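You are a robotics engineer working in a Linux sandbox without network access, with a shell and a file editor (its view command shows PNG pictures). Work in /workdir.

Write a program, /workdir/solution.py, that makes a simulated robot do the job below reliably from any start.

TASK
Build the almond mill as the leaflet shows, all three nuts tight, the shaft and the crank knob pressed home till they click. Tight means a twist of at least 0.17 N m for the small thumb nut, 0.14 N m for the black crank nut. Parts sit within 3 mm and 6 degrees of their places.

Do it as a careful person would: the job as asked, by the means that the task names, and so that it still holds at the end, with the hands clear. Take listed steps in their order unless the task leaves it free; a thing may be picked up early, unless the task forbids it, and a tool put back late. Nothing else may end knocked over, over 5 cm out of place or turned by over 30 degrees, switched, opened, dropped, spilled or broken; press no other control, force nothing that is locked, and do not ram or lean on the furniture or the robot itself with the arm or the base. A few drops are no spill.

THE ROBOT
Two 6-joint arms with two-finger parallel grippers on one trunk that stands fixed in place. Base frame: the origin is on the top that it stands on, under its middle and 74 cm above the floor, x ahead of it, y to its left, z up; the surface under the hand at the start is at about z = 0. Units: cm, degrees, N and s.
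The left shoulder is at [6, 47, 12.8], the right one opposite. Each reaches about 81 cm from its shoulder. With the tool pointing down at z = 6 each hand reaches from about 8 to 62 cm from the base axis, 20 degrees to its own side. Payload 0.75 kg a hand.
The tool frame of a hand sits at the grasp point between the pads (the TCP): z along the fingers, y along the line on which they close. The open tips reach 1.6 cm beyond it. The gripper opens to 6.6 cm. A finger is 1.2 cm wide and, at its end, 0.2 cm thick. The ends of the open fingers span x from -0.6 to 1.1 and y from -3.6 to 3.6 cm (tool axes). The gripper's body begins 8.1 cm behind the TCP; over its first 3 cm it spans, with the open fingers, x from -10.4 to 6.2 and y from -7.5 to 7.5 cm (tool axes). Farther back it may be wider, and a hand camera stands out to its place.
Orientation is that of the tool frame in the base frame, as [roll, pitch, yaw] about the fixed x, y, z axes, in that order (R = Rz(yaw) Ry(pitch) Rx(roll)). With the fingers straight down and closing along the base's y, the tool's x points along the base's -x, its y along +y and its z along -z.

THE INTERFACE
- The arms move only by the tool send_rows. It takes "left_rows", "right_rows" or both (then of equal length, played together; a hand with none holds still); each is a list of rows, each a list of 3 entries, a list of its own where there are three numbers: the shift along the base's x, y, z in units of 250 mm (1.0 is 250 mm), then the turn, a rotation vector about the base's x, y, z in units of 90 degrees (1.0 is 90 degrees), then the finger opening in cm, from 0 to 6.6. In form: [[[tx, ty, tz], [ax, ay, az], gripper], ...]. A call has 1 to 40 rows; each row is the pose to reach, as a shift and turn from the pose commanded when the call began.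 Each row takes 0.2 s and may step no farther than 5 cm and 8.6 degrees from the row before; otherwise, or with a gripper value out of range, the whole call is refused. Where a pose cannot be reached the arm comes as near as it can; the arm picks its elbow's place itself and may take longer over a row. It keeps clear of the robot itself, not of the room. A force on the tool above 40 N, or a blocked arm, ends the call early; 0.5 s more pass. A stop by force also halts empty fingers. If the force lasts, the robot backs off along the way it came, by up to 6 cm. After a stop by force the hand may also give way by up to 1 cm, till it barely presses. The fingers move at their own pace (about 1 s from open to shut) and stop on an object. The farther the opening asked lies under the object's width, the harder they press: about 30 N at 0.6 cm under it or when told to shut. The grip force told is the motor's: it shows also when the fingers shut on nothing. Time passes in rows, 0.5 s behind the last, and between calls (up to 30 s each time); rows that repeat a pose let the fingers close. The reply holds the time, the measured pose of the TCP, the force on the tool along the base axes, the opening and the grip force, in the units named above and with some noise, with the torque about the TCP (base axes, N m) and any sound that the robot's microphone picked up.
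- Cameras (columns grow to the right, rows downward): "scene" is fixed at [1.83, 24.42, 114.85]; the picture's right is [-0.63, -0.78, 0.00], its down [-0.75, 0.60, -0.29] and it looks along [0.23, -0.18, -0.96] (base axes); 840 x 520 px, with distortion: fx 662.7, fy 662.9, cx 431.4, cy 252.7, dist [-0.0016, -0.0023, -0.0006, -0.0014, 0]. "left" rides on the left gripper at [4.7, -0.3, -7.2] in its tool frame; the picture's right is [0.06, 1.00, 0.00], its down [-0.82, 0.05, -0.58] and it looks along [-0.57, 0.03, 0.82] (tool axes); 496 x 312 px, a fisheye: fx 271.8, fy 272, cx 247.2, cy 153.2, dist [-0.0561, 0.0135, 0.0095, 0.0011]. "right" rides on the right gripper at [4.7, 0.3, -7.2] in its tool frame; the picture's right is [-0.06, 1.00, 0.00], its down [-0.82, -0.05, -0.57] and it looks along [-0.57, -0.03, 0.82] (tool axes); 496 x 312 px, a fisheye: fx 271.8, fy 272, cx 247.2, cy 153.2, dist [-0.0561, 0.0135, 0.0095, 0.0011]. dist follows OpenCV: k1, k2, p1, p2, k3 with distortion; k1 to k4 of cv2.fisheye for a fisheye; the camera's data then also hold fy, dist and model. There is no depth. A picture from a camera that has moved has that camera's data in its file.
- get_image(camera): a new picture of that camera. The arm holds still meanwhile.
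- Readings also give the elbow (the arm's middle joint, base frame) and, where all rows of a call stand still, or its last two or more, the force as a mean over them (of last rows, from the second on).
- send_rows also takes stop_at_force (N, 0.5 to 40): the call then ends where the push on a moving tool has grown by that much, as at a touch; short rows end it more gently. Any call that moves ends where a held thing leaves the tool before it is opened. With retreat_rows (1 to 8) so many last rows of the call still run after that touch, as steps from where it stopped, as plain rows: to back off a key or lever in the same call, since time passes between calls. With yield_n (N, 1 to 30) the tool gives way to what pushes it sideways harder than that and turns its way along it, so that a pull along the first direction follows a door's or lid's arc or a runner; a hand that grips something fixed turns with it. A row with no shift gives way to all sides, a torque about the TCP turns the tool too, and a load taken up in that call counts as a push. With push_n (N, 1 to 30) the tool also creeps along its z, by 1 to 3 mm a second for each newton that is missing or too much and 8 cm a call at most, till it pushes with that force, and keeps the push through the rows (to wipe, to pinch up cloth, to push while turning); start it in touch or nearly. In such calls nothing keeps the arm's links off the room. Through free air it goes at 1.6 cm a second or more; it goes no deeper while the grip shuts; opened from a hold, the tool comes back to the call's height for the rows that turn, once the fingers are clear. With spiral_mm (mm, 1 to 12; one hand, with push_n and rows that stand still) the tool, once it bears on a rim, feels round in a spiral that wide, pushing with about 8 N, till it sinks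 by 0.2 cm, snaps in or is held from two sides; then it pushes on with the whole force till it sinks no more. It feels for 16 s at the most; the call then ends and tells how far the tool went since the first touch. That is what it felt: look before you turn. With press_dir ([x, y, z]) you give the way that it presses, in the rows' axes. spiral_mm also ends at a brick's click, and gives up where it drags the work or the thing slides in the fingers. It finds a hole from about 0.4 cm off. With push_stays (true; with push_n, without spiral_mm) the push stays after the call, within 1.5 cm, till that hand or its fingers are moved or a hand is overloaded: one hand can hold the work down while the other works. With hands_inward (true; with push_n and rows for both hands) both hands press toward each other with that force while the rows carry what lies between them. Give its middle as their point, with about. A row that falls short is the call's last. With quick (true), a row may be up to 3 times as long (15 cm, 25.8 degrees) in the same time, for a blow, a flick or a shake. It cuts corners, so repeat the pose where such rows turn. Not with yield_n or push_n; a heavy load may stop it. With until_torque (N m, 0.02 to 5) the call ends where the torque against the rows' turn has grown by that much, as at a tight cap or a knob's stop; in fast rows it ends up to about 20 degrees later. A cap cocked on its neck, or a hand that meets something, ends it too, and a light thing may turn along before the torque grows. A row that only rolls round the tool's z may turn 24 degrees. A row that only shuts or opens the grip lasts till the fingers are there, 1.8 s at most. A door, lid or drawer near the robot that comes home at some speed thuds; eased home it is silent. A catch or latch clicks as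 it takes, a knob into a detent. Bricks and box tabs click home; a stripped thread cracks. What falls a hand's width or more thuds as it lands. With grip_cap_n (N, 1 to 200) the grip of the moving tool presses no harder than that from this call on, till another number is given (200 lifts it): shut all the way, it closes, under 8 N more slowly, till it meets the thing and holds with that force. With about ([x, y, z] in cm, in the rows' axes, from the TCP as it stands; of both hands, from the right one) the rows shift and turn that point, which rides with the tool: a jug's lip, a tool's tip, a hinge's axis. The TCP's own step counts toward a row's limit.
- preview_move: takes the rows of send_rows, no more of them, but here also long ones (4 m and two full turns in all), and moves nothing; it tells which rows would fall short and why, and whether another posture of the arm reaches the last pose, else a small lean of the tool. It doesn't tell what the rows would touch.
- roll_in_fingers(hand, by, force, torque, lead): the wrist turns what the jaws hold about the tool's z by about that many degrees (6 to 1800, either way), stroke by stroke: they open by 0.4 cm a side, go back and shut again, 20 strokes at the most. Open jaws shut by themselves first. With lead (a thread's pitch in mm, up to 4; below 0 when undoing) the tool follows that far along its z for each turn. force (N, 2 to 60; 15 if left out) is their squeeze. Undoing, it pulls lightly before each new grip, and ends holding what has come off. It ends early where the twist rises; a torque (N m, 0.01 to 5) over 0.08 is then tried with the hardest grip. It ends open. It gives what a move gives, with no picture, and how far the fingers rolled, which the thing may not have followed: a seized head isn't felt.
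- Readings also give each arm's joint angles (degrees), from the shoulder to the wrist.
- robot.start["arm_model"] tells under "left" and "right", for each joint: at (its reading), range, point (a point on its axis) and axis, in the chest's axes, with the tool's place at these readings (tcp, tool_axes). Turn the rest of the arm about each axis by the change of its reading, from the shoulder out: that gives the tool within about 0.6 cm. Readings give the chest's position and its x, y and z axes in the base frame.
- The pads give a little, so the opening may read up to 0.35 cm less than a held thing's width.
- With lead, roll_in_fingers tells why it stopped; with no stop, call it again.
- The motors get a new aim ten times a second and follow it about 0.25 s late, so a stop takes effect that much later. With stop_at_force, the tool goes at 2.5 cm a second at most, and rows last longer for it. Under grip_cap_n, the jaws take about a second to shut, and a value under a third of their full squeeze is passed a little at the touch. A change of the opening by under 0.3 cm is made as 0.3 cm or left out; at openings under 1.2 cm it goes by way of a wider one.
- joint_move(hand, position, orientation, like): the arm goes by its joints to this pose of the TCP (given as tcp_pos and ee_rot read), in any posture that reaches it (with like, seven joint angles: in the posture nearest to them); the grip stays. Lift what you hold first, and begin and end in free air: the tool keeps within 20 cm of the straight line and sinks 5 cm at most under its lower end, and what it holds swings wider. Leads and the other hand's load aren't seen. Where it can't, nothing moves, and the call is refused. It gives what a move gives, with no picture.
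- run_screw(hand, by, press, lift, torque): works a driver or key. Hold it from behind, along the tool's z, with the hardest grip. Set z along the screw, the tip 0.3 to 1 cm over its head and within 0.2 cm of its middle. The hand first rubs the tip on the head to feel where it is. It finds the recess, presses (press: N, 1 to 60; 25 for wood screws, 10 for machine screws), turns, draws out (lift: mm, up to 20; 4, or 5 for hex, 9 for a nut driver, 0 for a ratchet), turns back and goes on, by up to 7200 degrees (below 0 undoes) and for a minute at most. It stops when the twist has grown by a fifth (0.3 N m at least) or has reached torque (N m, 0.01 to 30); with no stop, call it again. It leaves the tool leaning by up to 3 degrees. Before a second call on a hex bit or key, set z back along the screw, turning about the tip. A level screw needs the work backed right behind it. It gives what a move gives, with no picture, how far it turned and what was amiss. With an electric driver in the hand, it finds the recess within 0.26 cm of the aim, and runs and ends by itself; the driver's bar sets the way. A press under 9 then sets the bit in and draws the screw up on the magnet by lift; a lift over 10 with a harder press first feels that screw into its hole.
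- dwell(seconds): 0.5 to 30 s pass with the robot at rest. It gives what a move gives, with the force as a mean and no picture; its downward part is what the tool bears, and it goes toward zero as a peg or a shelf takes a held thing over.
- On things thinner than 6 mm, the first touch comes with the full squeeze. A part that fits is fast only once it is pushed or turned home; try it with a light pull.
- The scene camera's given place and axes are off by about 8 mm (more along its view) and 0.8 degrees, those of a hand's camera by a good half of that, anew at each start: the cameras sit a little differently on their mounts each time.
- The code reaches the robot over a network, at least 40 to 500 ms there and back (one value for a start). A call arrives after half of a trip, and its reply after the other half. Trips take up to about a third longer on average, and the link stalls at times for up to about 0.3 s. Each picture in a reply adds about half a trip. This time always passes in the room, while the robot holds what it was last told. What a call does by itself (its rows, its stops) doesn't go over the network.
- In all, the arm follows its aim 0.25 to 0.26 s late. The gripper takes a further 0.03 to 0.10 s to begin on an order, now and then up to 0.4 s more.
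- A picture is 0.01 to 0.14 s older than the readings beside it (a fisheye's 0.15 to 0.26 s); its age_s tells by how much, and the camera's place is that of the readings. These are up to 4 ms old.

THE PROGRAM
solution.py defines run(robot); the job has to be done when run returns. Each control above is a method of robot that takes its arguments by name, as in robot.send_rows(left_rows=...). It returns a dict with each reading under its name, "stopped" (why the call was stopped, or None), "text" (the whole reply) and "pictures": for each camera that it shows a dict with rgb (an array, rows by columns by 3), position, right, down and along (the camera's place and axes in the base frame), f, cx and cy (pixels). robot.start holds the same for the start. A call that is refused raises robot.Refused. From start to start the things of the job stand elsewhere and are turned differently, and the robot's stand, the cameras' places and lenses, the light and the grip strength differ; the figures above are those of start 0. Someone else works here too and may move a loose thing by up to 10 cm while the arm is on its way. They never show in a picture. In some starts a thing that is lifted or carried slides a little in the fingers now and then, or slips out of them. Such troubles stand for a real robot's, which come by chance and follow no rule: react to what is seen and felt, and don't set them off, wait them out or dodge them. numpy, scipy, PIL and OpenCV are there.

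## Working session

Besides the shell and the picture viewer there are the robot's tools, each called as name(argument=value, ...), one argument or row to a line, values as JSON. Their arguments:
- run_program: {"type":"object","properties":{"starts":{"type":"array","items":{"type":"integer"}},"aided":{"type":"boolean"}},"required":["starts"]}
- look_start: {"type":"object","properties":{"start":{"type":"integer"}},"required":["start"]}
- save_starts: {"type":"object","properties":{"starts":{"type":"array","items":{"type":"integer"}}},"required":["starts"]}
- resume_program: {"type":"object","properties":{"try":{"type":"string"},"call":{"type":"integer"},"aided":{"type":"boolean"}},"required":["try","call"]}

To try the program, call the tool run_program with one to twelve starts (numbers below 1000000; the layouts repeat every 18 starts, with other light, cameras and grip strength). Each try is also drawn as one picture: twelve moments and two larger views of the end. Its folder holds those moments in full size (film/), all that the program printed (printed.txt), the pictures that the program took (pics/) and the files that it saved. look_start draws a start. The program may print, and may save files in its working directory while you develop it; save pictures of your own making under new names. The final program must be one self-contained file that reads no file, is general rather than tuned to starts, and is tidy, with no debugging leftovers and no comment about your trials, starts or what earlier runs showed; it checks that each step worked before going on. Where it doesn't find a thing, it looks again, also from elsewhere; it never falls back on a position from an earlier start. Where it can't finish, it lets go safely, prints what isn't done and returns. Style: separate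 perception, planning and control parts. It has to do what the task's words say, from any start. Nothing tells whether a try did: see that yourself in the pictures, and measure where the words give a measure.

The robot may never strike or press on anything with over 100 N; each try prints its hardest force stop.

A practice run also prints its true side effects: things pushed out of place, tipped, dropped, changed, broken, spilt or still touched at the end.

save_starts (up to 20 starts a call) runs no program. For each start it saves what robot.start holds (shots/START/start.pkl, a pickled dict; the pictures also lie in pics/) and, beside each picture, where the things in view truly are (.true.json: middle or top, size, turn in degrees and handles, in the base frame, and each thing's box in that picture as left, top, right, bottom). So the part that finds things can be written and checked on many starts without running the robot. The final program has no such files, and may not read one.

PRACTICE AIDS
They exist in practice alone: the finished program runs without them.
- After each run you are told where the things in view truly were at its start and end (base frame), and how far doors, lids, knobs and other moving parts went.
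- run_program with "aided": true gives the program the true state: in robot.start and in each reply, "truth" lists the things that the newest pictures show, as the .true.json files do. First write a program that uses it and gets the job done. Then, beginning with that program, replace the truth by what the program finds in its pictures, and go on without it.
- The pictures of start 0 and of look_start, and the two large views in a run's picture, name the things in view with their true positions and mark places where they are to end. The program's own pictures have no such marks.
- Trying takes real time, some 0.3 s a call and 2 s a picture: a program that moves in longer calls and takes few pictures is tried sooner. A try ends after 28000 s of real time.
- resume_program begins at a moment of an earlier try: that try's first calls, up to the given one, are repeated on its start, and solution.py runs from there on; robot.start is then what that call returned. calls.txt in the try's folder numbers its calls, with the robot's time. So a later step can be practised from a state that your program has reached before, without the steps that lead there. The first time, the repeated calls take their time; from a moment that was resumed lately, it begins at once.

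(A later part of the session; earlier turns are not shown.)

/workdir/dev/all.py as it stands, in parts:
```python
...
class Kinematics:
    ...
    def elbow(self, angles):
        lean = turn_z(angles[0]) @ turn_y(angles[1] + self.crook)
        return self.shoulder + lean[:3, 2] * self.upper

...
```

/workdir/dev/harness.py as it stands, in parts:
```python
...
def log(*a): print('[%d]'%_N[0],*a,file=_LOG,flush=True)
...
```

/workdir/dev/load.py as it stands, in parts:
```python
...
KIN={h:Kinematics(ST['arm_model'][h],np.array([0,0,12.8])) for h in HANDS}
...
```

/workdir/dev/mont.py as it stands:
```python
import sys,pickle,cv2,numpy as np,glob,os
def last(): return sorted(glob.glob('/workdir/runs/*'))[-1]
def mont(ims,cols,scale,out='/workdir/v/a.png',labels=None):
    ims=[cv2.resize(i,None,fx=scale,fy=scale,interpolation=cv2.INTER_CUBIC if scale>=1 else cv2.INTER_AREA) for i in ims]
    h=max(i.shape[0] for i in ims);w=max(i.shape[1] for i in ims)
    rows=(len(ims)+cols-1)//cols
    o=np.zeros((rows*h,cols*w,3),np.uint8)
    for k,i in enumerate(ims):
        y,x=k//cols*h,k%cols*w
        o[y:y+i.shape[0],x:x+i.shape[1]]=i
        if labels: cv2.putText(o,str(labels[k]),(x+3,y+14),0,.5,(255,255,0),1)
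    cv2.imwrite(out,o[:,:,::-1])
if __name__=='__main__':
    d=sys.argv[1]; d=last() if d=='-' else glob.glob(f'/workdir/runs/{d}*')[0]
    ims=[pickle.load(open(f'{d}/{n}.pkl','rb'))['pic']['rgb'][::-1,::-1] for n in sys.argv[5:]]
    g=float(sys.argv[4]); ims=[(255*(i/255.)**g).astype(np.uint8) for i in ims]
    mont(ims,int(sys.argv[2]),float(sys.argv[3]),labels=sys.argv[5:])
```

run_program(
  starts=[18,19,20,21,22,23,24,25,26,27,28,29],
  aided=true,
)

```text
start 18: the program ran to its end; ended at 93 s after 48 calls; force stops 0; side effects: none; picture: runs/023_start18/film.png
truly, at the start (base frame, cm): mill base middle [35.1, 9.7, 4.5], turned -81.0 degrees; side panel middle [40.6, 26.5, 2.9], turned -90.0 degrees; side panel middle [44.6, 26.5, 2.9], turned -90.0 degrees; side panel middle [48.6, 26.5, 2.9], turned -90.0 degrees; meal drawer middle [14.6, 11.1, 2.4], turned -176.0 degrees; green deck plate middle [44.7, 48.4, 1.1], turned -112.0 degrees; cone burr middle [42.8, -15.3, 1.1], turned -162.0 degrees; ring burr middle [15.8, -8.7, 1.1], turned -176.0 degrees; feed worm middle [24.7, -25.8, 1.1], turned -54.0 degrees; copper hopper middle [53.8, -20.3, 2.4], turned 97.0 degrees; black bridge middle [39.4, -25.7, 0.7], turned 146.0 degrees; brass bush middle [49.2, 7.3, 0.8], turned 128.0 degrees; mill crank middle [13.9, -1.2, 1.1], turned 178.0 degrees; copper spacer middle [18.5, -27.5, 0.4], turned 46.0 degrees; small thumb nut middle [12.6, 36.4, 0.8], turned -168.0 degrees; small thumb nut middle [22.8, 31.7, 0.8], turned -32.0 degrees
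truly, at the end (base frame, cm): mill base middle [35.1, 9.7, 4.5], turned -81.0 degrees; side panel middle [40.6, 26.5, 2.9], turned -90.0 degrees; side panel middle [44.6, 26.5, 2.9], turned -90.0 degrees; side panel middle [48.6, 26.5, 2.9], turned -90.0 degrees; meal drawer middle [14.6, 11.1, 2.4], turned -176.0 degrees; green deck plate middle [44.7, 48.4, 1.1], turned -112.0 degrees; cone burr middle [42.8, -15.3, 1.1], turned -162.0 degrees; ring burr middle [15.8, -8.7, 1.1], turned -176.0 degrees; feed worm middle [24.7, -25.8, 1.1], turned -54.0 degrees; copper hopper middle [53.8, -20.3, 2.4], turned 97.0 degrees; black bridge middle [39.4, -25.7, 0.7], turned 146.0 degrees; brass bush middle [49.2, 7.3, 0.8], turned 128.0 degrees; mill crank middle [13.9, -1.2, 1.1], turned 178.0 degrees; copper spacer middle [18.5, -27.5, 0.4], turned 46.0 degrees; small thumb nut middle [12.6, 36.4, 0.8], turned -168.0 degrees; small thumb nut middle [22.8, 31.7, 0.8], turned -32.0 degrees

start 19: the program ran to its end; ended at 90 s after 48 calls; force stops 0; side effects: none; picture: runs/023_start19/film.png
truly, at the start (base frame, cm): mill base middle [27.8, 12.8, 4.5], turned -75.0 degrees; side panel middle [40.6, 26.5, 2.9], turned -90.0 degrees; side panel middle [44.6, 26.5, 2.9], turned -90.0 degrees; side panel middle [48.6, 26.5, 2.9], turned -90.0 degrees; meal drawer middle [24.4, 35.3, 2.4], turned 2.0 degrees; green deck plate middle [45.1, 49.9, 1.1], turned -162.0 degrees; cone burr middle [11.3, 8.7, 1.1], turned -105.0 degrees; ring burr middle [20.5, -3.9, 1.1], turned -61.0 degrees; feed worm middle [31.2, -16.0, 1.1], turned -91.0 degrees; copper hopper middle [54.1, -21.6, 2.4], turned 99.0 degrees; black bridge middle [39.8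, -8.1, 0.7], turned 112.0 degrees; brass bush middle [47.4, 11.1, 0.8], turned 48.0 degrees; mill crank middle [24.0, -15.9, 1.1], turned -75.0 degrees; copper spacer middle [42.0, 13.3, 0.4], turned -62.0 degrees; small thumb nut middle [33.6, 27.7, 0.8], turned 126.0 degrees; mill shaft middle [47.6, -3.5, 6.1], turned -90.0 degrees
truly, at the end (base frame, cm): mill base middle [27.8, 12.8, 4.5], turned -75.0 degrees; side panel middle [40.6, 26.5, 2.9], turned -90.0 degrees; side panel middle [44.6, 26.5, 2.9], turned -90.0 degrees; side panel middle [48.6, 26.5, 2.9], turned -90.0 degrees; meal drawer middle [24.4, 35.3, 2.4], turned 2.0 degrees; green deck plate middle [45.1, 49.9, 1.1], turned -162.0 degrees; cone burr middle [11.3, 8.7, 1.1], turned -105.0 degrees; ring burr middle [20.5, -3.9, 1.1], turned -61.0 degrees; feed worm middle [31.2, -16.0, 1.1], turned -91.0 degrees; copper hopper middle [54.1, -21.6, 2.4], turned 99.0 degrees; black bridge middle [39.8, -8.1, 0.7], turned 112.0 degrees; brass bush middle [47.4, 11.1, 0.8], turned 48.0 degrees; mill crank middle [24.0, -15.9, 1.1], turned -75.0 degrees; copper spacer middle [42.0, 13.3, 0.4], turned -62.0 degrees; small thumb nut middle [33.6, 27.7, 0.8], turned 126.0 degrees; small thumb nut middle [7.9, 15.0, 0.8], turned 90.0 degrees

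start 20: the program ran to its end; ended at 89 s after 48 calls; force stops 0; side effects: none; picture: runs/023_start20/film.png
truly, at the start (base frame, cm): mill base middle [34.6, 10.0, 4.5], turned -90.0 degrees; side panel middle [40.6, 26.5, 2.9], turned -90.0 degrees; side panel middle [44.6, 26.5, 2.9], turned -90.0 degrees; side panel middle [48.6, 26.5, 2.9], turned -90.0 degrees; meal drawer middle [17.4, 17.6, 2.4], turned -96.0 degrees; green deck plate middle [30.9, 42.5, 1.1], turned 41.0 degrees; cone burr middle [62.0, -15.7, 1.1], turned -97.0 degrees; ring burr middle [35.7, -13.4, 1.1], turned -131.0 degrees; feed worm middle [29.8, 28.2, 1.1], turned 140.0 degrees; copper hopper middle [45.5, -16.3, 2.4], turned -90.0 degrees; black bridge middle [23.9, -7.5, 0.7], turned 97.0 degrees; brass bush middle [39.8, -4.4, 0.8], turned -17.0 degrees; mill crank middle [14.8, -19.8, 1.1], turned 49.0 degrees; copper spacer middle [9.9, 8.4, 0.4], turned 90.0 degrees; small thumb nut middle [47.1, 10.3, 0.8], turned 16.0 degrees; small thumb nut middle [47.5, 37.6, 0.8], turned -22.0 degrees
truly, at the end (base frame, cm): mill base middle [34.6, 10.0, 4.5], turned -90.0 degrees; side panel middle [40.6, 26.5, 2.9], turned -90.0 degrees; side panel middle [44.6, 26.5, 2.9], turned -90.0 degrees; side panel middle [48.6, 26.5, 2.9], turned -90.0 degrees; meal drawer middle [17.4, 17.6, 2.4], turned -96.0 degrees; green deck plate middle [30.9, 42.5, 1.1], turned 41.0 degrees; cone burr middle [62.0, -15.7, 1.1], turned -97.0 degrees; ring burr middle [35.7, -13.4, 1.1], turned -131.0 degrees; feed worm middle [29.8, 28.2, 1.1], turned 140.0 degrees; copper hopper middle [45.5, -16.3, 2.4], turned -90.0 degrees; black bridge middle [23.9, -7.5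, 0.7], turned 97.0 degrees; brass bush middle [39.8, -4.4, 0.8], turned -17.0 degrees; mill crank middle [14.8, -19.8, 1.1], turned 49.0 degrees; copper spacer middle [9.9, 8.4, 0.4], turned 90.0 degrees; small thumb nut middle [47.1, 10.3, 0.8], turned 16.0 degrees; small thumb nut middle [47.5, 37.6, 0.8], turned -22.0 degrees

start 21: the program ran to its end; ended at 101 s after 48 calls; force stops 0; side effects: none; picture: runs/023_start21/film.png
truly, at the start (base frame, cm): mill base middle [30.9, 4.2, 4.5], turned -162.0 degrees; side panel middle [35.6, 21.5, 2.9], turned -90.0 degrees; side panel middle [39.6, 21.5, 2.9], turned -90.0 degrees; side panel middle [43.6, 21.5, 2.9], turned -90.0 degrees; meal drawer middle [11.0, 22.2, 2.4], turned -95.0 degrees; green deck plate middle [43.2, 35.1, 1.1], turned -87.0 degrees; cone burr middle [17.4, -0.2, 1.1], turned 30.0 degrees; ring burr middle [10.5, -0.8, 1.1], turned -8.0 degrees; feed worm middle [33.2, -8.8, 1.1], turned 19.0 degrees; copper hopper middle [36.3, -29.9, 2.4], turned -93.0 degrees; black bridge middle [24.3, -31.7, 0.7], turned -111.0 degrees; brass bush middle [8.5, -15.2, 0.8], turned -84.0 degrees; mill crank middle [22.2, -13.5, 1.1], turned -116.0 degrees; copper spacer middle [28.7, -16.1, 0.4], turned 139.0 degrees; small thumb nut middle [4.1, 32.5, 0.8], turned 174.0 degrees; small thumb nut middle [24.6, 21.2, 0.8], turned -159.0 degrees
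truly, at the end (base frame, cm): mill base middle [30.9, 4.2, 4.5], turned -162.0 degrees; side panel middle [35.6, 21.5, 2.9], turned -90.0 degrees; side panel middle [39.6, 21.5, 2.9], turned -90.0 degrees; side panel middle [43.6, 21.5, 2.9], turned -90.0 degrees; meal drawer middle [11.0, 22.2, 2.4], turned -95.0 degrees; green deck plate middle [43.2, 35.1, 1.1], turned -87.0 degrees; cone burr middle [17.4, -0.2, 1.1], turned 30.0 degrees; ring burr middle [10.5, -0.8, 1.1], turned -8.0 degrees; feed worm middle [33.2, -8.8, 1.1], turned 19.0 degrees; copper hopper middle [36.3, -29.9, 2.4], turned -93.0 degrees; black bridge middle [24.3, -31.7, 0.7], turned -111.0 degrees; brass bush middle [8.5, -15.2, 0.8], turned -84.0 degrees; mill crank middle [22.2, -13.5, 1.1], turned -116.0 degrees; copper spacer middle [28.7, -16.1, 0.4], turned 139.0 degrees; small thumb nut middle [4.1, 32.5, 0.8], turned 174.0 degrees; small thumb nut middle [24.6, 21.2, 0.8], turned -159.0 degrees

start 22: the program ran to its end; ended at 96 s after 48 calls; force stops 0; side effects: none; picture: runs/023_start22/film.png
truly, at the start (base frame, cm): mill base middle [27.8, 5.7, 4.5], turned -88.0 degrees; side panel middle [35.6, 21.5, 2.9], turned -90.0 degrees; side panel middle [39.6, 21.5, 2.9], turned -90.0 degrees; side panel middle [43.6, 21.5, 2.9], turned -90.0 degrees; meal drawer middle [19.3, 23.1, 2.4], turned 87.0 degrees; green deck plate middle [40.7, 36.4, 1.1], turned 6.0 degrees; cone burr middle [40.4, 7.4, 1.1], turned -62.0 degrees; ring burr middle [30.3, 23.0, 1.1], turned 172.0 degrees; feed worm middle [15.6, -5.2, 1.1], turned -17.0 degrees; copper hopper middle [39.4, -19.5, 2.4], turned 31.0 degrees; black bridge middle [15.6, -27.2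, 0.7], turned -58.0 degrees; brass bush middle [29.4, -6.4, 0.8], turned -63.0 degrees; mill crank middle [3.8, -10.6, 1.1], turned -1.0 degrees; copper spacer middle [18.8, -17.4, 0.4], turned -8.0 degrees; small thumb nut middle [3.5, 14.8, 0.8], turned -130.0 degrees; small thumb nut middle [27.2, 42.0, 0.8], turned -25.0 degrees
truly, at the end (base frame, cm): mill base middle [27.8, 5.7, 4.5], turned -88.0 degrees; side panel middle [35.6, 21.5, 2.9], turned -90.0 degrees; side panel middle [39.6, 21.5, 2.9], turned -90.0 degrees; side panel middle [43.6, 21.5, 2.9], turned -90.0 degrees; meal drawer middle [19.3, 23.1, 2.4], turned 87.0 degrees; green deck plate middle [40.7, 36.4, 1.1], turned 6.0 degrees; cone burr middle [40.4, 7.4, 1.1], turned -62.0 degrees; ring burr middle [30.3, 23.0, 1.1], turned 172.0 degrees; feed worm middle [15.6, -5.2, 1.1], turned -17.0 degrees; copper hopper middle [39.4, -19.5, 2.4], turned 31.0 degrees; black bridge middle [15.6, -27.2, 0.7], turned -58.0 degrees; brass bush middle [29.4, -6.4, 0.8], turned -63.0 degrees; mill crank middle [3.8, -10.6, 1.1], turned -1.0 degrees; copper spacer middle [18.8, -17.4, 0.4], turned -8.0 degrees; small thumb nut middle [3.5, 14.8, 0.8], turned -130.0 degrees; small thumb nut middle [27.2, 42.0, 0.8], turned -25.0 degrees

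start 23: the program ran to its end; ended at 89 s after 48 calls; force stops 0; side effects: none; picture: runs/023_start23/film.png
truly, at the start (base frame, cm): mill base middle [33.3, 9.9, 4.5], turned -95.0 degrees; side panel middle [40.6, 26.5, 2.9], turned -90.0 degrees; side panel middle [44.6, 26.5, 2.9], turned -90.0 degrees; side panel middle [48.6, 26.5, 2.9], turned -90.0 degrees; meal drawer middle [24.5, 25.9, 2.4], turned -92.0 degrees; green deck plate middle [47.7, 48.2, 1.1], turned 177.0 degrees; cone burr middle [46.2, 10.3, 1.1], turned -61.0 degrees; ring burr middle [22.6, -5.1, 1.1], turned 13.0 degrees; feed worm middle [13.8, 8.4, 1.1], turned -108.0 degrees; copper hopper middle [46.9, -18.4, 2.4], turned 1.0 degrees; black bridge middle [9.5, -9.3, 0.7], turned 163.0 degrees; brass bush middle [45.2, 1.5, 0.8], turned 155.0 degrees; mill crank middle [13.0, 1.5, 1.1], turned 30.0 degrees; copper spacer middle [20.8, -21.2, 0.4], turned -160.0 degrees; small thumb nut middle [9.2, 28.8, 0.8], turned -67.0 degrees; small thumb nut middle [19.4, 46.1, 0.8], turned -44.0 degrees
truly, at the end (base frame, cm): mill base middle [33.3, 9.9, 4.5], turned -95.0 degrees; side panel middle [40.6, 26.5, 2.9], turned -90.0 degrees; side panel middle [44.6, 26.5, 2.9], turned -90.0 degrees; side panel middle [48.6, 26.5, 2.9], turned -90.0 degrees; meal drawer middle [24.5, 25.9, 2.4], turned -92.0 degrees; green deck plate middle [47.7, 48.2, 1.1], turned 177.0 degrees; cone burr middle [46.2, 10.3, 1.1], turned -61.0 degrees; ring burr middle [22.6, -5.1, 1.1], turned 13.0 degrees; feed worm middle [13.8, 8.4, 1.1], turned -108.0 degrees; copper hopper middle [46.9, -18.4, 2.4], turned 1.0 degrees; black bridge middle [9.5, -9.3, 0.7],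 turned 163.0 degrees; brass bush middle [45.2, 1.5, 0.8], turned 155.0 degrees; mill crank middle [13.0, 1.5, 1.1], turned 30.0 degrees; copper spacer middle [20.8, -21.2, 0.4], turned -160.0 degrees; small thumb nut middle [9.2, 28.8, 0.8], turned -67.0 degrees; small thumb nut middle [19.4, 46.1, 0.8], turned -44.0 degrees

start 24: the program ran to its end; ended at 105 s after 48 calls; force stops 0; side effects: none; picture: runs/023_start24/film.png
truly, at the start (base frame, cm): mill base middle [34.4, 7.6, 4.5], turned -90.0 degrees; side panel middle [40.6, 26.5, 2.9], turned -90.0 degrees; side panel middle [44.6, 26.5, 2.9], turned -90.0 degrees; side panel middle [48.6, 26.5, 2.9], turned -90.0 degrees; meal drawer middle [15.0, -0.6, 2.4], turned -93.0 degrees; green deck plate middle [45.1, 46.3, 1.1], turned -131.0 degrees; cone burr middle [46.1, 13.8, 1.1], turned -38.0 degrees; ring burr middle [20.3, 14.4, 1.1], turned -72.0 degrees; feed worm middle [45.4, 7.0, 1.1], turned -130.0 degrees; copper hopper middle [46.3, -23.3, 2.4], turned 165.0 degrees; black bridge middle [35.8, -8.7, 0.7], turned -131.0 degrees; brass bush middle [21.8, -13.1, 0.8], turned -169.0 degrees; mill crank middle [20.6, -18.6, 1.1], turned -10.0 degrees; copper spacer middle [48.6, -8.4, 0.4], turned -169.0 degrees; small thumb nut middle [9.8, 32.1, 0.8], turned -140.0 degrees; small thumb nut middle [17.2, 31.6, 0.8], turned -73.0 degrees
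truly, at the end (base frame, cm): mill base middle [34.4, 7.6, 4.5], turned -90.0 degrees; side panel middle [40.6, 26.5, 2.9], turned -90.0 degrees; side panel middle [44.6, 26.5, 2.9], turned -90.0 degrees; side panel middle [48.6, 26.5, 2.9], turned -90.0 degrees; meal drawer middle [15.0, -0.6, 2.4], turned -93.0 degrees; green deck plate middle [45.1, 46.3, 1.1], turned -131.0 degrees; cone burr middle [46.1, 13.8, 1.1], turned -38.0 degrees; ring burr middle [20.3, 14.4, 1.1], turned -72.0 degrees; feed worm middle [45.4, 7.0, 1.1], turned -130.0 degrees; copper hopper middle [46.3, -23.3, 2.4], turned 165.0 degrees; black bridge middle [35.8, -8.7, 0.7], turned -131.0 degrees; brass bush middle [21.8, -13.1, 0.8], turned -169.0 degrees; mill crank middle [20.6, -18.6, 1.1], turned -10.0 degrees; copper spacer middle [48.6, -8.4, 0.4], turned -169.0 degrees; small thumb nut middle [9.8, 32.1, 0.8], turned -140.0 degrees; small thumb nut middle [17.2, 31.6, 0.8], turned -73.0 degrees

start 25: the program ran to its end; ended at 94 s after 48 calls; force stops 0; side effects: none; picture: runs/023_start25/film.png
truly, at the start (base frame, cm): mill base middle [39.1, 8.2, 4.5], turned -102.0 degrees; side panel middle [40.6, 26.5, 2.9], turned -90.0 degrees; side panel middle [44.6, 26.5, 2.9], turned -90.0 degrees; side panel middle [48.6, 26.5, 2.9], turned -90.0 degrees; meal drawer middle [8.6, 28.2, 2.4], turned 85.0 degrees; green deck plate middle [33.3, 48.5, 1.1], turned 89.0 degrees; cone burr middle [42.9, -5.6, 1.1], turned 103.0 degrees; ring burr middle [22.7, -4.6, 1.1], turned -145.0 degrees; feed worm middle [34.2, -5.9, 1.1], turned -13.0 degrees; copper hopper middle [45.1, -14.0, 2.4], turned -90.0 degrees; black bridge middle [19.2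, -17.3, 0.7], turned -52.0 degrees; brass bush middle [33.1, -17.5, 0.8], turned 35.0 degrees; mill crank middle [37.2, -26.9, 1.1], turned -143.0 degrees; copper spacer middle [46.9, -24.9, 0.4], turned -167.0 degrees; small thumb nut middle [33.5, 30.7, 0.8], turned 174.0 degrees; small thumb nut middle [20.0, 42.2, 0.8], turned 145.0 degrees
truly, at the end (base frame, cm): mill base middle [39.1, 8.2, 4.5], turned -102.0 degrees; side panel middle [40.6, 26.5, 2.9], turned -90.0 degrees; side panel middle [44.6, 26.5, 2.9], turned -90.0 degrees; side panel middle [48.6, 26.5, 2.9], turned -90.0 degrees; meal drawer middle [8.6, 28.2, 2.4], turned 85.0 degrees; green deck plate middle [33.3, 48.5, 1.1], turned 89.0 degrees; cone burr middle [42.9, -5.6, 1.1], turned 103.0 degrees; ring burr middle [22.7, -4.6, 1.1], turned -145.0 degrees; feed worm middle [34.2, -5.9, 1.1], turned -13.0 degrees; copper hopper middle [45.1, -14.0, 2.4], turned -90.0 degrees; black bridge middle [19.2, -17.3, 0.7], turned -52.0 degrees; brass bush middle [33.1, -17.5, 0.8], turned 35.0 degrees; mill crank middle [37.2, -26.9, 1.1], turned -143.0 degrees; copper spacer middle [46.9, -24.9, 0.4], turned -167.0 degrees; small thumb nut middle [33.5, 30.7, 0.8], turned 174.0 degrees; small thumb nut middle [20.0, 42.2, 0.8], turned 145.0 degrees

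start 26: the program ran to its end; ended at 94 s after 48 calls; force stops 0; side effects: none; picture: runs/023_start26/film.png
truly, at the start (base frame, cm): mill base middle [32.0, 3.1, 4.5], turned -92.0 degrees; side panel middle [35.6, 21.5, 2.9], turned -90.0 degrees; side panel middle [39.6, 21.5, 2.9], turned -90.0 degrees; side panel middle [43.6, 21.5, 2.9], turned -90.0 degrees; meal drawer middle [15.9, 19.5, 2.4], turned -97.0 degrees; green deck plate middle [34.6, 41.8, 1.1], turned -172.0 degrees; cone burr middle [44.9, 6.7, 1.1], turned -140.0 degrees; ring burr middle [12.0, -10.1, 1.1], turned 151.0 degrees; feed worm middle [25.1, -7.9, 1.1], turned -100.0 degrees; copper hopper middle [34.2, -17.2, 2.4], turned -67.0 degrees; black bridge middle [21.5, -28.6, 0.7], turned -165.0 degrees; brass bush middle [18.5, -17.3, 0.8], turned -139.0 degrees; mill crank middle [10.3, -20.6, 1.1], turned 88.0 degrees; copper spacer middle [48.1, -26.2, 0.4], turned 167.0 degrees; small thumb nut middle [19.3, 27.7, 0.8], turned -68.0 degrees; small thumb nut middle [3.6, 34.2, 0.8], turned -8.0 degrees
truly, at the end (base frame, cm): mill base middle [32.0, 3.1, 4.5], turned -92.0 degrees; side panel middle [35.6, 21.5, 2.9], turned -90.0 degrees; side panel middle [39.6, 21.5, 2.9], turned -90.0 degrees; side panel middle [43.6, 21.5, 2.9], turned -90.0 degrees; meal drawer middle [15.9, 19.5, 2.4], turned -97.0 degrees; green deck plate middle [34.6, 41.8, 1.1], turned -172.0 degrees; cone burr middle [44.9, 6.7, 1.1], turned -140.0 degrees; ring burr middle [12.0, -10.1, 1.1], turned 151.0 degrees; feed worm middle [25.1, -7.9, 1.1], turned -100.0 degrees; copper hopper middle [34.2, -17.2, 2.4], turned -67.0 degrees; black bridge middle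 [21.5, -28.6, 0.7], turned -165.0 degrees; brass bush middle [18.5, -17.3, 0.8], turned -139.0 degrees; mill crank middle [10.3, -20.6, 1.1], turned 88.0 degrees; copper spacer middle [48.1, -26.2, 0.4], turned 167.0 degrees; small thumb nut middle [19.3, 27.7, 0.8], turned -68.0 degrees; small thumb nut middle [3.6, 34.2, 0.8], turned -8.0 degrees

start 27: the program ran to its end; ended at 88 s after 48 calls; force stops 0; side effects: none; picture: runs/023_start27/film.png
truly, at the start (base frame, cm): mill base middle [31.4, 6.5, 4.5], turned -87.0 degrees; side panel middle [35.6, 21.5, 2.9], turned -90.0 degrees; side panel middle [39.6, 21.5, 2.9], turned -90.0 degrees; side panel middle [43.6, 21.5, 2.9], turned -90.0 degrees; meal drawer middle [21.7, 24.2, 2.4], turned -79.0 degrees; green deck plate middle [36.7, 39.3, 1.1], turned -103.0 degrees; cone burr middle [53.9, -20.9, 1.1], turned -39.0 degrees; ring burr middle [18.2, -4.4, 1.1], turned 26.0 degrees; feed worm middle [2.0, -18.1, 1.1], turned -125.0 degrees; copper hopper middle [38.4, -22.1, 2.4], turned -77.0 degrees; black bridge middle [27.7, -21.4, 0.7], turned -99.0 degrees; brass bush middle [19.2, -31.5, 0.8], turned -67.0 degrees; mill crank middle [11.4, -13.4, 1.1], turned -30.0 degrees; copper spacer middle [24.9, -9.4, 0.4], turned -72.0 degrees; small thumb nut middle [1.0, 30.9, 0.8], turned -101.0 degrees; small thumb nut middle [24.2, 38.7, 0.8], turned 69.0 degrees
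truly, at the end (base frame, cm): mill base middle [31.4, 6.5, 4.5], turned -87.0 degrees; side panel middle [35.6, 21.5, 2.9], turned -90.0 degrees; side panel middle [39.6, 21.5, 2.9], turned -90.0 degrees; side panel middle [43.6, 21.5, 2.9], turned -90.0 degrees; meal drawer middle [21.7, 24.2, 2.4], turned -79.0 degrees; green deck plate middle [36.7, 39.3, 1.1], turned -103.0 degrees; cone burr middle [53.9, -20.9, 1.1], turned -39.0 degrees; ring burr middle [18.2, -4.4, 1.1], turned 26.0 degrees; feed worm middle [2.0, -18.1, 1.1], turned -125.0 degrees; copper hopper middle [38.4, -22.1, 2.4], turned -77.0 degrees; black bridge middle [27.7, -21.4, 0.7], turned -99.0 degrees; brass bush middle [19.2, -31.5, 0.8], turned -67.0 degrees; mill crank middle [11.4, -13.4, 1.1], turned -30.0 degrees; copper spacer middle [24.9, -9.4, 0.4], turned -72.0 degrees; small thumb nut middle [1.0, 30.9, 0.8], turned -101.0 degrees; small thumb nut middle [24.2, 38.7, 0.8], turned 69.0 degrees

start 28: the program ran to its end; ended at 93 s after 48 calls; force stops 0; side effects: none; picture: runs/023_start28/film.png
truly, at the start (base frame, cm): mill base middle [32.9, 10.9, 4.5], turned -83.0 degrees; side panel middle [40.6, 26.5, 2.9], turned -90.0 degrees; side panel middle [44.6, 26.5, 2.9], turned -90.0 degrees; side panel middle [48.6, 26.5, 2.9], turned -90.0 degrees; meal drawer middle [25.0, -4.1, 2.4], turned 88.0 degrees; green deck plate middle [41.0, 48.2, 1.1], turned 83.0 degrees; cone burr middle [13.0, 2.0, 1.1], turned -76.0 degrees; ring burr middle [46.9, 15.3, 1.1], turned 110.0 degrees; feed worm middle [47.1, -15.3, 1.1], turned -4.0 degrees; copper hopper middle [37.8, -19.9, 2.4], turned -115.0 degrees; black bridge middle [23.2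, -22.9, 0.7], turned -136.0 degrees; brass bush middle [18.9, 15.3, 0.8], turned -161.0 degrees; mill crank middle [12.9, 8.0, 1.1], turned -12.0 degrees; copper spacer middle [7.4, -11.8, 0.4], turned -171.0 degrees; small thumb nut middle [25.3, 23.9, 0.8], turned -36.0 degrees; small thumb nut middle [22.3, 46.4, 0.8], turned -159.0 degrees
truly, at the end (base frame, cm): mill base middle [32.9, 10.9, 4.5], turned -83.0 degrees; side panel middle [40.6, 26.5, 2.9], turned -90.0 degrees; side panel middle [44.6, 26.5, 2.9], turned -90.0 degrees; side panel middle [48.6, 26.5, 2.9], turned -90.0 degrees; meal drawer middle [25.0, -4.1, 2.4], turned 88.0 degrees; green deck plate middle [41.0, 48.2, 1.1], turned 83.0 degrees; cone burr middle [13.0, 2.0, 1.1], turned -76.0 degrees; ring burr middle [46.9, 15.3, 1.1], turned 110.0 degrees; feed worm middle [47.1, -15.3, 1.1], turned -4.0 degrees; copper hopper middle [37.8, -19.9, 2.4], turned -115.0 degrees; black bridge middle [23.2, -22.9, 0.7], turned -136.0 degrees; brass bush middle [18.9, 15.3, 0.8], turned -161.0 degrees; mill crank middle [12.9, 8.0, 1.1], turned -12.0 degrees; copper spacer middle [7.4, -11.8, 0.4], turned -171.0 degrees; small thumb nut middle [25.3, 23.9, 0.8], turned -36.0 degrees; small thumb nut middle [22.3, 46.4, 0.8], turned -159.0 degrees

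start 29: the program ran to its end; ended at 86 s after 48 calls; force stops 0; side effects: none; picture: runs/023_start29/film.png
truly, at the start (base frame, cm): mill base middle [34.6, 10.0, 4.5], turned -90.0 degrees; side panel middle [40.6, 26.5, 2.9], turned -90.0 degrees; side panel middle [44.6, 26.5, 2.9], turned -90.0 degrees; side panel middle [48.6, 26.5, 2.9], turned -90.0 degrees; meal drawer middle [16.9, 16.1, 2.4], turned 70.0 degrees; green deck plate middle [56.3, 45.1, 1.1], turned -152.0 degrees; cone burr middle [15.1, -20.0, 1.1], turned 152.0 degrees; ring burr middle [57.1, -21.9, 1.1], turned -33.0 degrees; feed worm middle [25.9, -4.4, 1.1], turned -142.0 degrees; copper hopper middle [41.3, -19.7, 2.4], turned -97.0 degrees; black bridge middle [34.6, -7.4, 0.7], turned -97.0 degrees; brass bush middle [20.9, -2.6, 0.8], turned 3.0 degrees; mill crank middle [21.5, -11.1, 1.1], turned -33.0 degrees; copper spacer middle [25.0, -19.1, 0.4], turned 149.0 degrees; small thumb nut middle [39.9, 39.3, 0.8], turned -169.0 degrees; small thumb nut middle [34.3, 31.2, 0.8], turned 33.0 degrees
truly, at the end (base frame, cm): mill base middle [34.6, 10.0, 4.5], turned -90.0 degrees; side panel middle [40.6, 26.5, 2.9], turned -90.0 degrees; side panel middle [44.6, 26.5, 2.9], turned -90.0 degrees; side panel middle [48.6, 26.5, 2.9], turned -90.0 degrees; meal drawer middle [16.9, 16.1, 2.4], turned 70.0 degrees; green deck plate middle [56.3, 45.1, 1.1], turned -152.0 degrees; cone burr middle [15.1, -20.0, 1.1], turned 152.0 degrees; ring burr middle [57.1, -21.9, 1.1], turned -33.0 degrees; feed worm middle [25.9, -4.4, 1.1], turned -142.0 degrees; copper hopper middle [41.3, -19.7, 2.4], turned -97.0 degrees; black bridge middle [34.6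, -7.4, 0.7], turned -97.0 degrees; brass bush middle [20.9, -2.6, 0.8], turned 3.0 degrees; mill crank middle [21.5, -11.1, 1.1], turned -33.0 degrees; copper spacer middle [25.0, -19.1, 0.4], turned 149.0 degrees; small thumb nut middle [39.9, 39.3, 0.8], turned -169.0 degrees; small thumb nut middle [34.3, 31.2, 0.8], turned 33.0 degrees
```

```bash
cd /workdir; grep -h -v 'join ' runs/023_start*/log.txt | awk 'length>130' | cut -c1-300 | head; du -sh runs; df -h . | tail -1
```

```text
[20]    . send l 17  t 40.0 [25.78, 42.13, 26.15] F [1.9, -1.6, 0.1] Tz -0.05 w 6.59 0.2 the left upper arm leant on something, up to 46 N hardest press of base, trunk or arm so far: 46 N stops so far: 1 stopped in row 17 (left hand): the arm was blocked (upper arm on something outside); the command
[22]    . send l 12  t 43.8 [38.92, 36.04, 28.79] F [-3.7, 4.1, -3.6] Tz 0.14 w 6.59 0.1 the left upper arm leant on something, up to 6 N hardest press of base, trunk or arm so far: 46 N stops so far: 1
[24]    . send l 15  t 47.3 [21.89, 21.48, 22.98] F [-2.5, 2.9, -3.0] Tz -0.11 w 6.59 0.0 the left upper arm leant on something, up to 32 N hardest press of base, trunk or arm so far: 46 N stops so far: 2 stopped in row 11 (left hand): the arm was blocked (upper arm on something outside); the comman
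[26]    . send l 2  t 49.6 [22.0, 21.48, 23.1] F [-1.8, 3.5, -3.6] Tz -0.04 w 2.53 0.1 the left upper arm leant on something, up to 4 N hardest press of base, trunk or arm so far: 46 N stops so far: 2
[29]    . send l 34  t 58.3 [34.65, 42.35, 26.19] F [-6.2, 0.2, -5.1] Tz -0.07 w 6.54 0.0 hardest press of base, trunk or arm so far: 46 N stops so far: 2
[30]    . send r 27  t 64.6 [41.0, 1.1, 24.85] F [-1.6, -3.4, -0.5] Tz -0.15 w 6.59 0.1 hardest press of base, trunk or arm so far: 46 N stops so far: 2
[32]    . send r 10  t 67.9 [43.99, -17.91, 25.74] F [5.3, 9.1, 2.8] Tz 0.11 w 6.59 0.1 hardest press of base, trunk or arm so far: 46 N stops so far: 2
[34]    . send r 16  t 72.5 [30.97, -21.93, 22.09] F [5.4, 8.5, 1.9] Tz 0.01 w 6.59 0.0 hardest press of base, trunk or arm so far: 46 N stops so far: 2
[36]    . send r 14  t 76.7 [35.12, -4.28, 30.3] F [-6.2, -10.3, -6.0] Tz 0.05 w 6.59 0.1 hardest press of base, trunk or arm so far: 46 N stops so far: 2
[38]    . send r 20  t 82.0 [38.98, -26.98, 22.57] F [7.6, 1.4, 0.7] Tz 0.11 w 6.59 0.1 hardest press of base, trunk or arm so far: 46 N stops so far: 2
594M	runs
/dev/vda        252G  2.0G   80G   3% /
```

```bash
cd /workdir; grep -c 'leant' runs/023_start*/log.txt; grep -h leant runs/023_start*/log.txt | cut -c1-160; cd dev; cat > t.py <<'EOF'
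from load import *
import re
for s in range(18,30):
    d=f'/workdir/runs/023_start{s}'
    for l in open(d+'/log.txt'):
        if 'leant' in l:
            n=int(l[1:l.index(']')]);f=f'{d}/v{n+1}.pkl'
            if os.path.exists(f): q=pickle.load(open(f,'rb'))[4][0];print(s,n,q,KIN['left'].elbow(q))
print(KIN['left'].crook,KIN['left'].upper,KIN['left'].limits)
EOF
python3 t.py
```

```text
runs/023_start18/log.txt:0
runs/023_start19/log.txt:0
runs/023_start20/log.txt:0
runs/023_start21/log.txt:4
runs/023_start22/log.txt:3
runs/023_start23/log.txt:0
runs/023_start24/log.txt:0
runs/023_start25/log.txt:0
runs/023_start26/log.txt:2
runs/023_start27/log.txt:3
runs/023_start28/log.txt:0
runs/023_start29/log.txt:0
[20]    . send l 17  t 40.0 [25.78, 42.13, 26.15] F [1.9, -1.6, 0.1] Tz -0.05 w 6.59 0.2 the left upper arm leant on something, up to 46 N hardest press of base
[22]    . send l 12  t 43.8 [38.92, 36.04, 28.79] F [-3.7, 4.1, -3.6] Tz 0.14 w 6.59 0.1 the left upper arm leant on something, up to 6 N hardest press of base,
[24]    . send l 15  t 47.3 [21.89, 21.48, 22.98] F [-2.5, 2.9, -3.0] Tz -0.11 w 6.59 0.0 the left upper arm leant on something, up to 32 N hardest press of bas
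[26]    . send l 2  t 49.6 [22.0, 21.48, 23.1] F [-1.8, 3.5, -3.6] Tz -0.04 w 2.53 0.1 the left upper arm leant on something, up to 4 N hardest press of base, t
[20]    . send l 17  t 37.7 [25.9, 42.07, 25.87] F [2.6, -2.5, -0.4] Tz -0.01 w 6.6 0.0 the left upper arm leant on something, up to 49 N hardest press of base,
[22]    . send l 12  t 41.3 [39.07, 35.72, 28.97] F [-3.4, 4.1, -2.6] Tz 0.18 w 6.6 0.0 the left upper arm leant on something, up to 19 N hardest press of base,
[24]    . send l 15  t 44.9 [18.64, 20.36, 22.07] F [-0.8, 3.2, -2.9] Tz -0.02 w 6.6 0.1 the left upper arm leant on something, up to 22 N hardest press of base
[20]    . send l 17  t 37.2 [25.73, 42.12, 26.44] F [-0.1, 1.1, -2.0] Tz -0.06 w 6.6 0.1 the left upper arm leant on something, up to 43 N hardest press of base
[24]    . send l 15  t 43.7 [21.87, 21.42, 23.22] F [-0.8, 2.5, -3.6] Tz -0.09 w 6.6 0.1 the left upper arm leant on something, up to 36 N hardest press of base
[20]    . send l 17  t 34.8 [25.48, 42.27, 26.06] F [-0.7, -1.0, -1.1] Tz 0.06 w 6.61 0.2 the left upper arm leant on something, up to 42 N hardest press of bas
[24]    . send l 15  t 41.1 [18.74, 20.6, 22.31] F [-2.2, 3.5, -3.3] Tz -0.09 w 6.61 0.1 the left upper arm leant on something, up to 29 N hardest press of base
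[26]    . send l 2  t 42.7 [18.86, 20.59, 22.38] F [-2.2, 2.0, -2.1] Tz 0.06 w 2.55 0.0 the left upper arm leant on something, up to 4 N hardest press of base, 
21 20 [-41.  -25.4 113.8  28.7 104.1  74.3] [ 0.35 51.92 42.45]
21 22 [-43.9 -10.5 103.1  48.6  85.5 121.4] [ 6.28 46.73 43.38]
21 24 [-81.9 -21.6 120.   39.2  73.8 131. ] [ 5.22 52.46 42.88]
21 26 [-81.6 -21.6 119.8  39.2  73.8 131. ] [ 5.19 52.45 42.88]
22 20 [-41.4 -25.  114.3  29.3 103.7  73.5] [ 0.54 51.82 42.5 ]
22 22 [-43.6  -9.9 101.6  47.4  85.9 122. ] [ 6.51 46.51 43.38]
22 24 [-87.5 -23.1 122.1  37.2  71.7 133.4] [ 5.73 53.29 42.73]
26 20 [-41.  -25.7 113.4  28.6 104.3  74. ] [ 0.23 52.02 42.41]
26 24 [-82.1 -21.3 119.4  39.3  74.6 130.4] [ 5.26 52.3  42.91]
27 20 [-41.3 -26.6 114.8  28.7 103.5  74.2] [-0.09 52.35 42.29]
27 24 [-87.8 -23.4 122.2  38.   72.4 132.3] [ 5.75 53.45 42.7 ]
27 26 [-87.6 -23.4 122.2  38.2  72.3 131.7] [ 5.73 53.45 42.7 ]
11.219013274880448 30.584417601124922 [[-175.  175.]
 [-104.   70.]
 [   2.  178.]
 [-175.  175.]
 [-105.  126.]
 [-175.  175.]]
```

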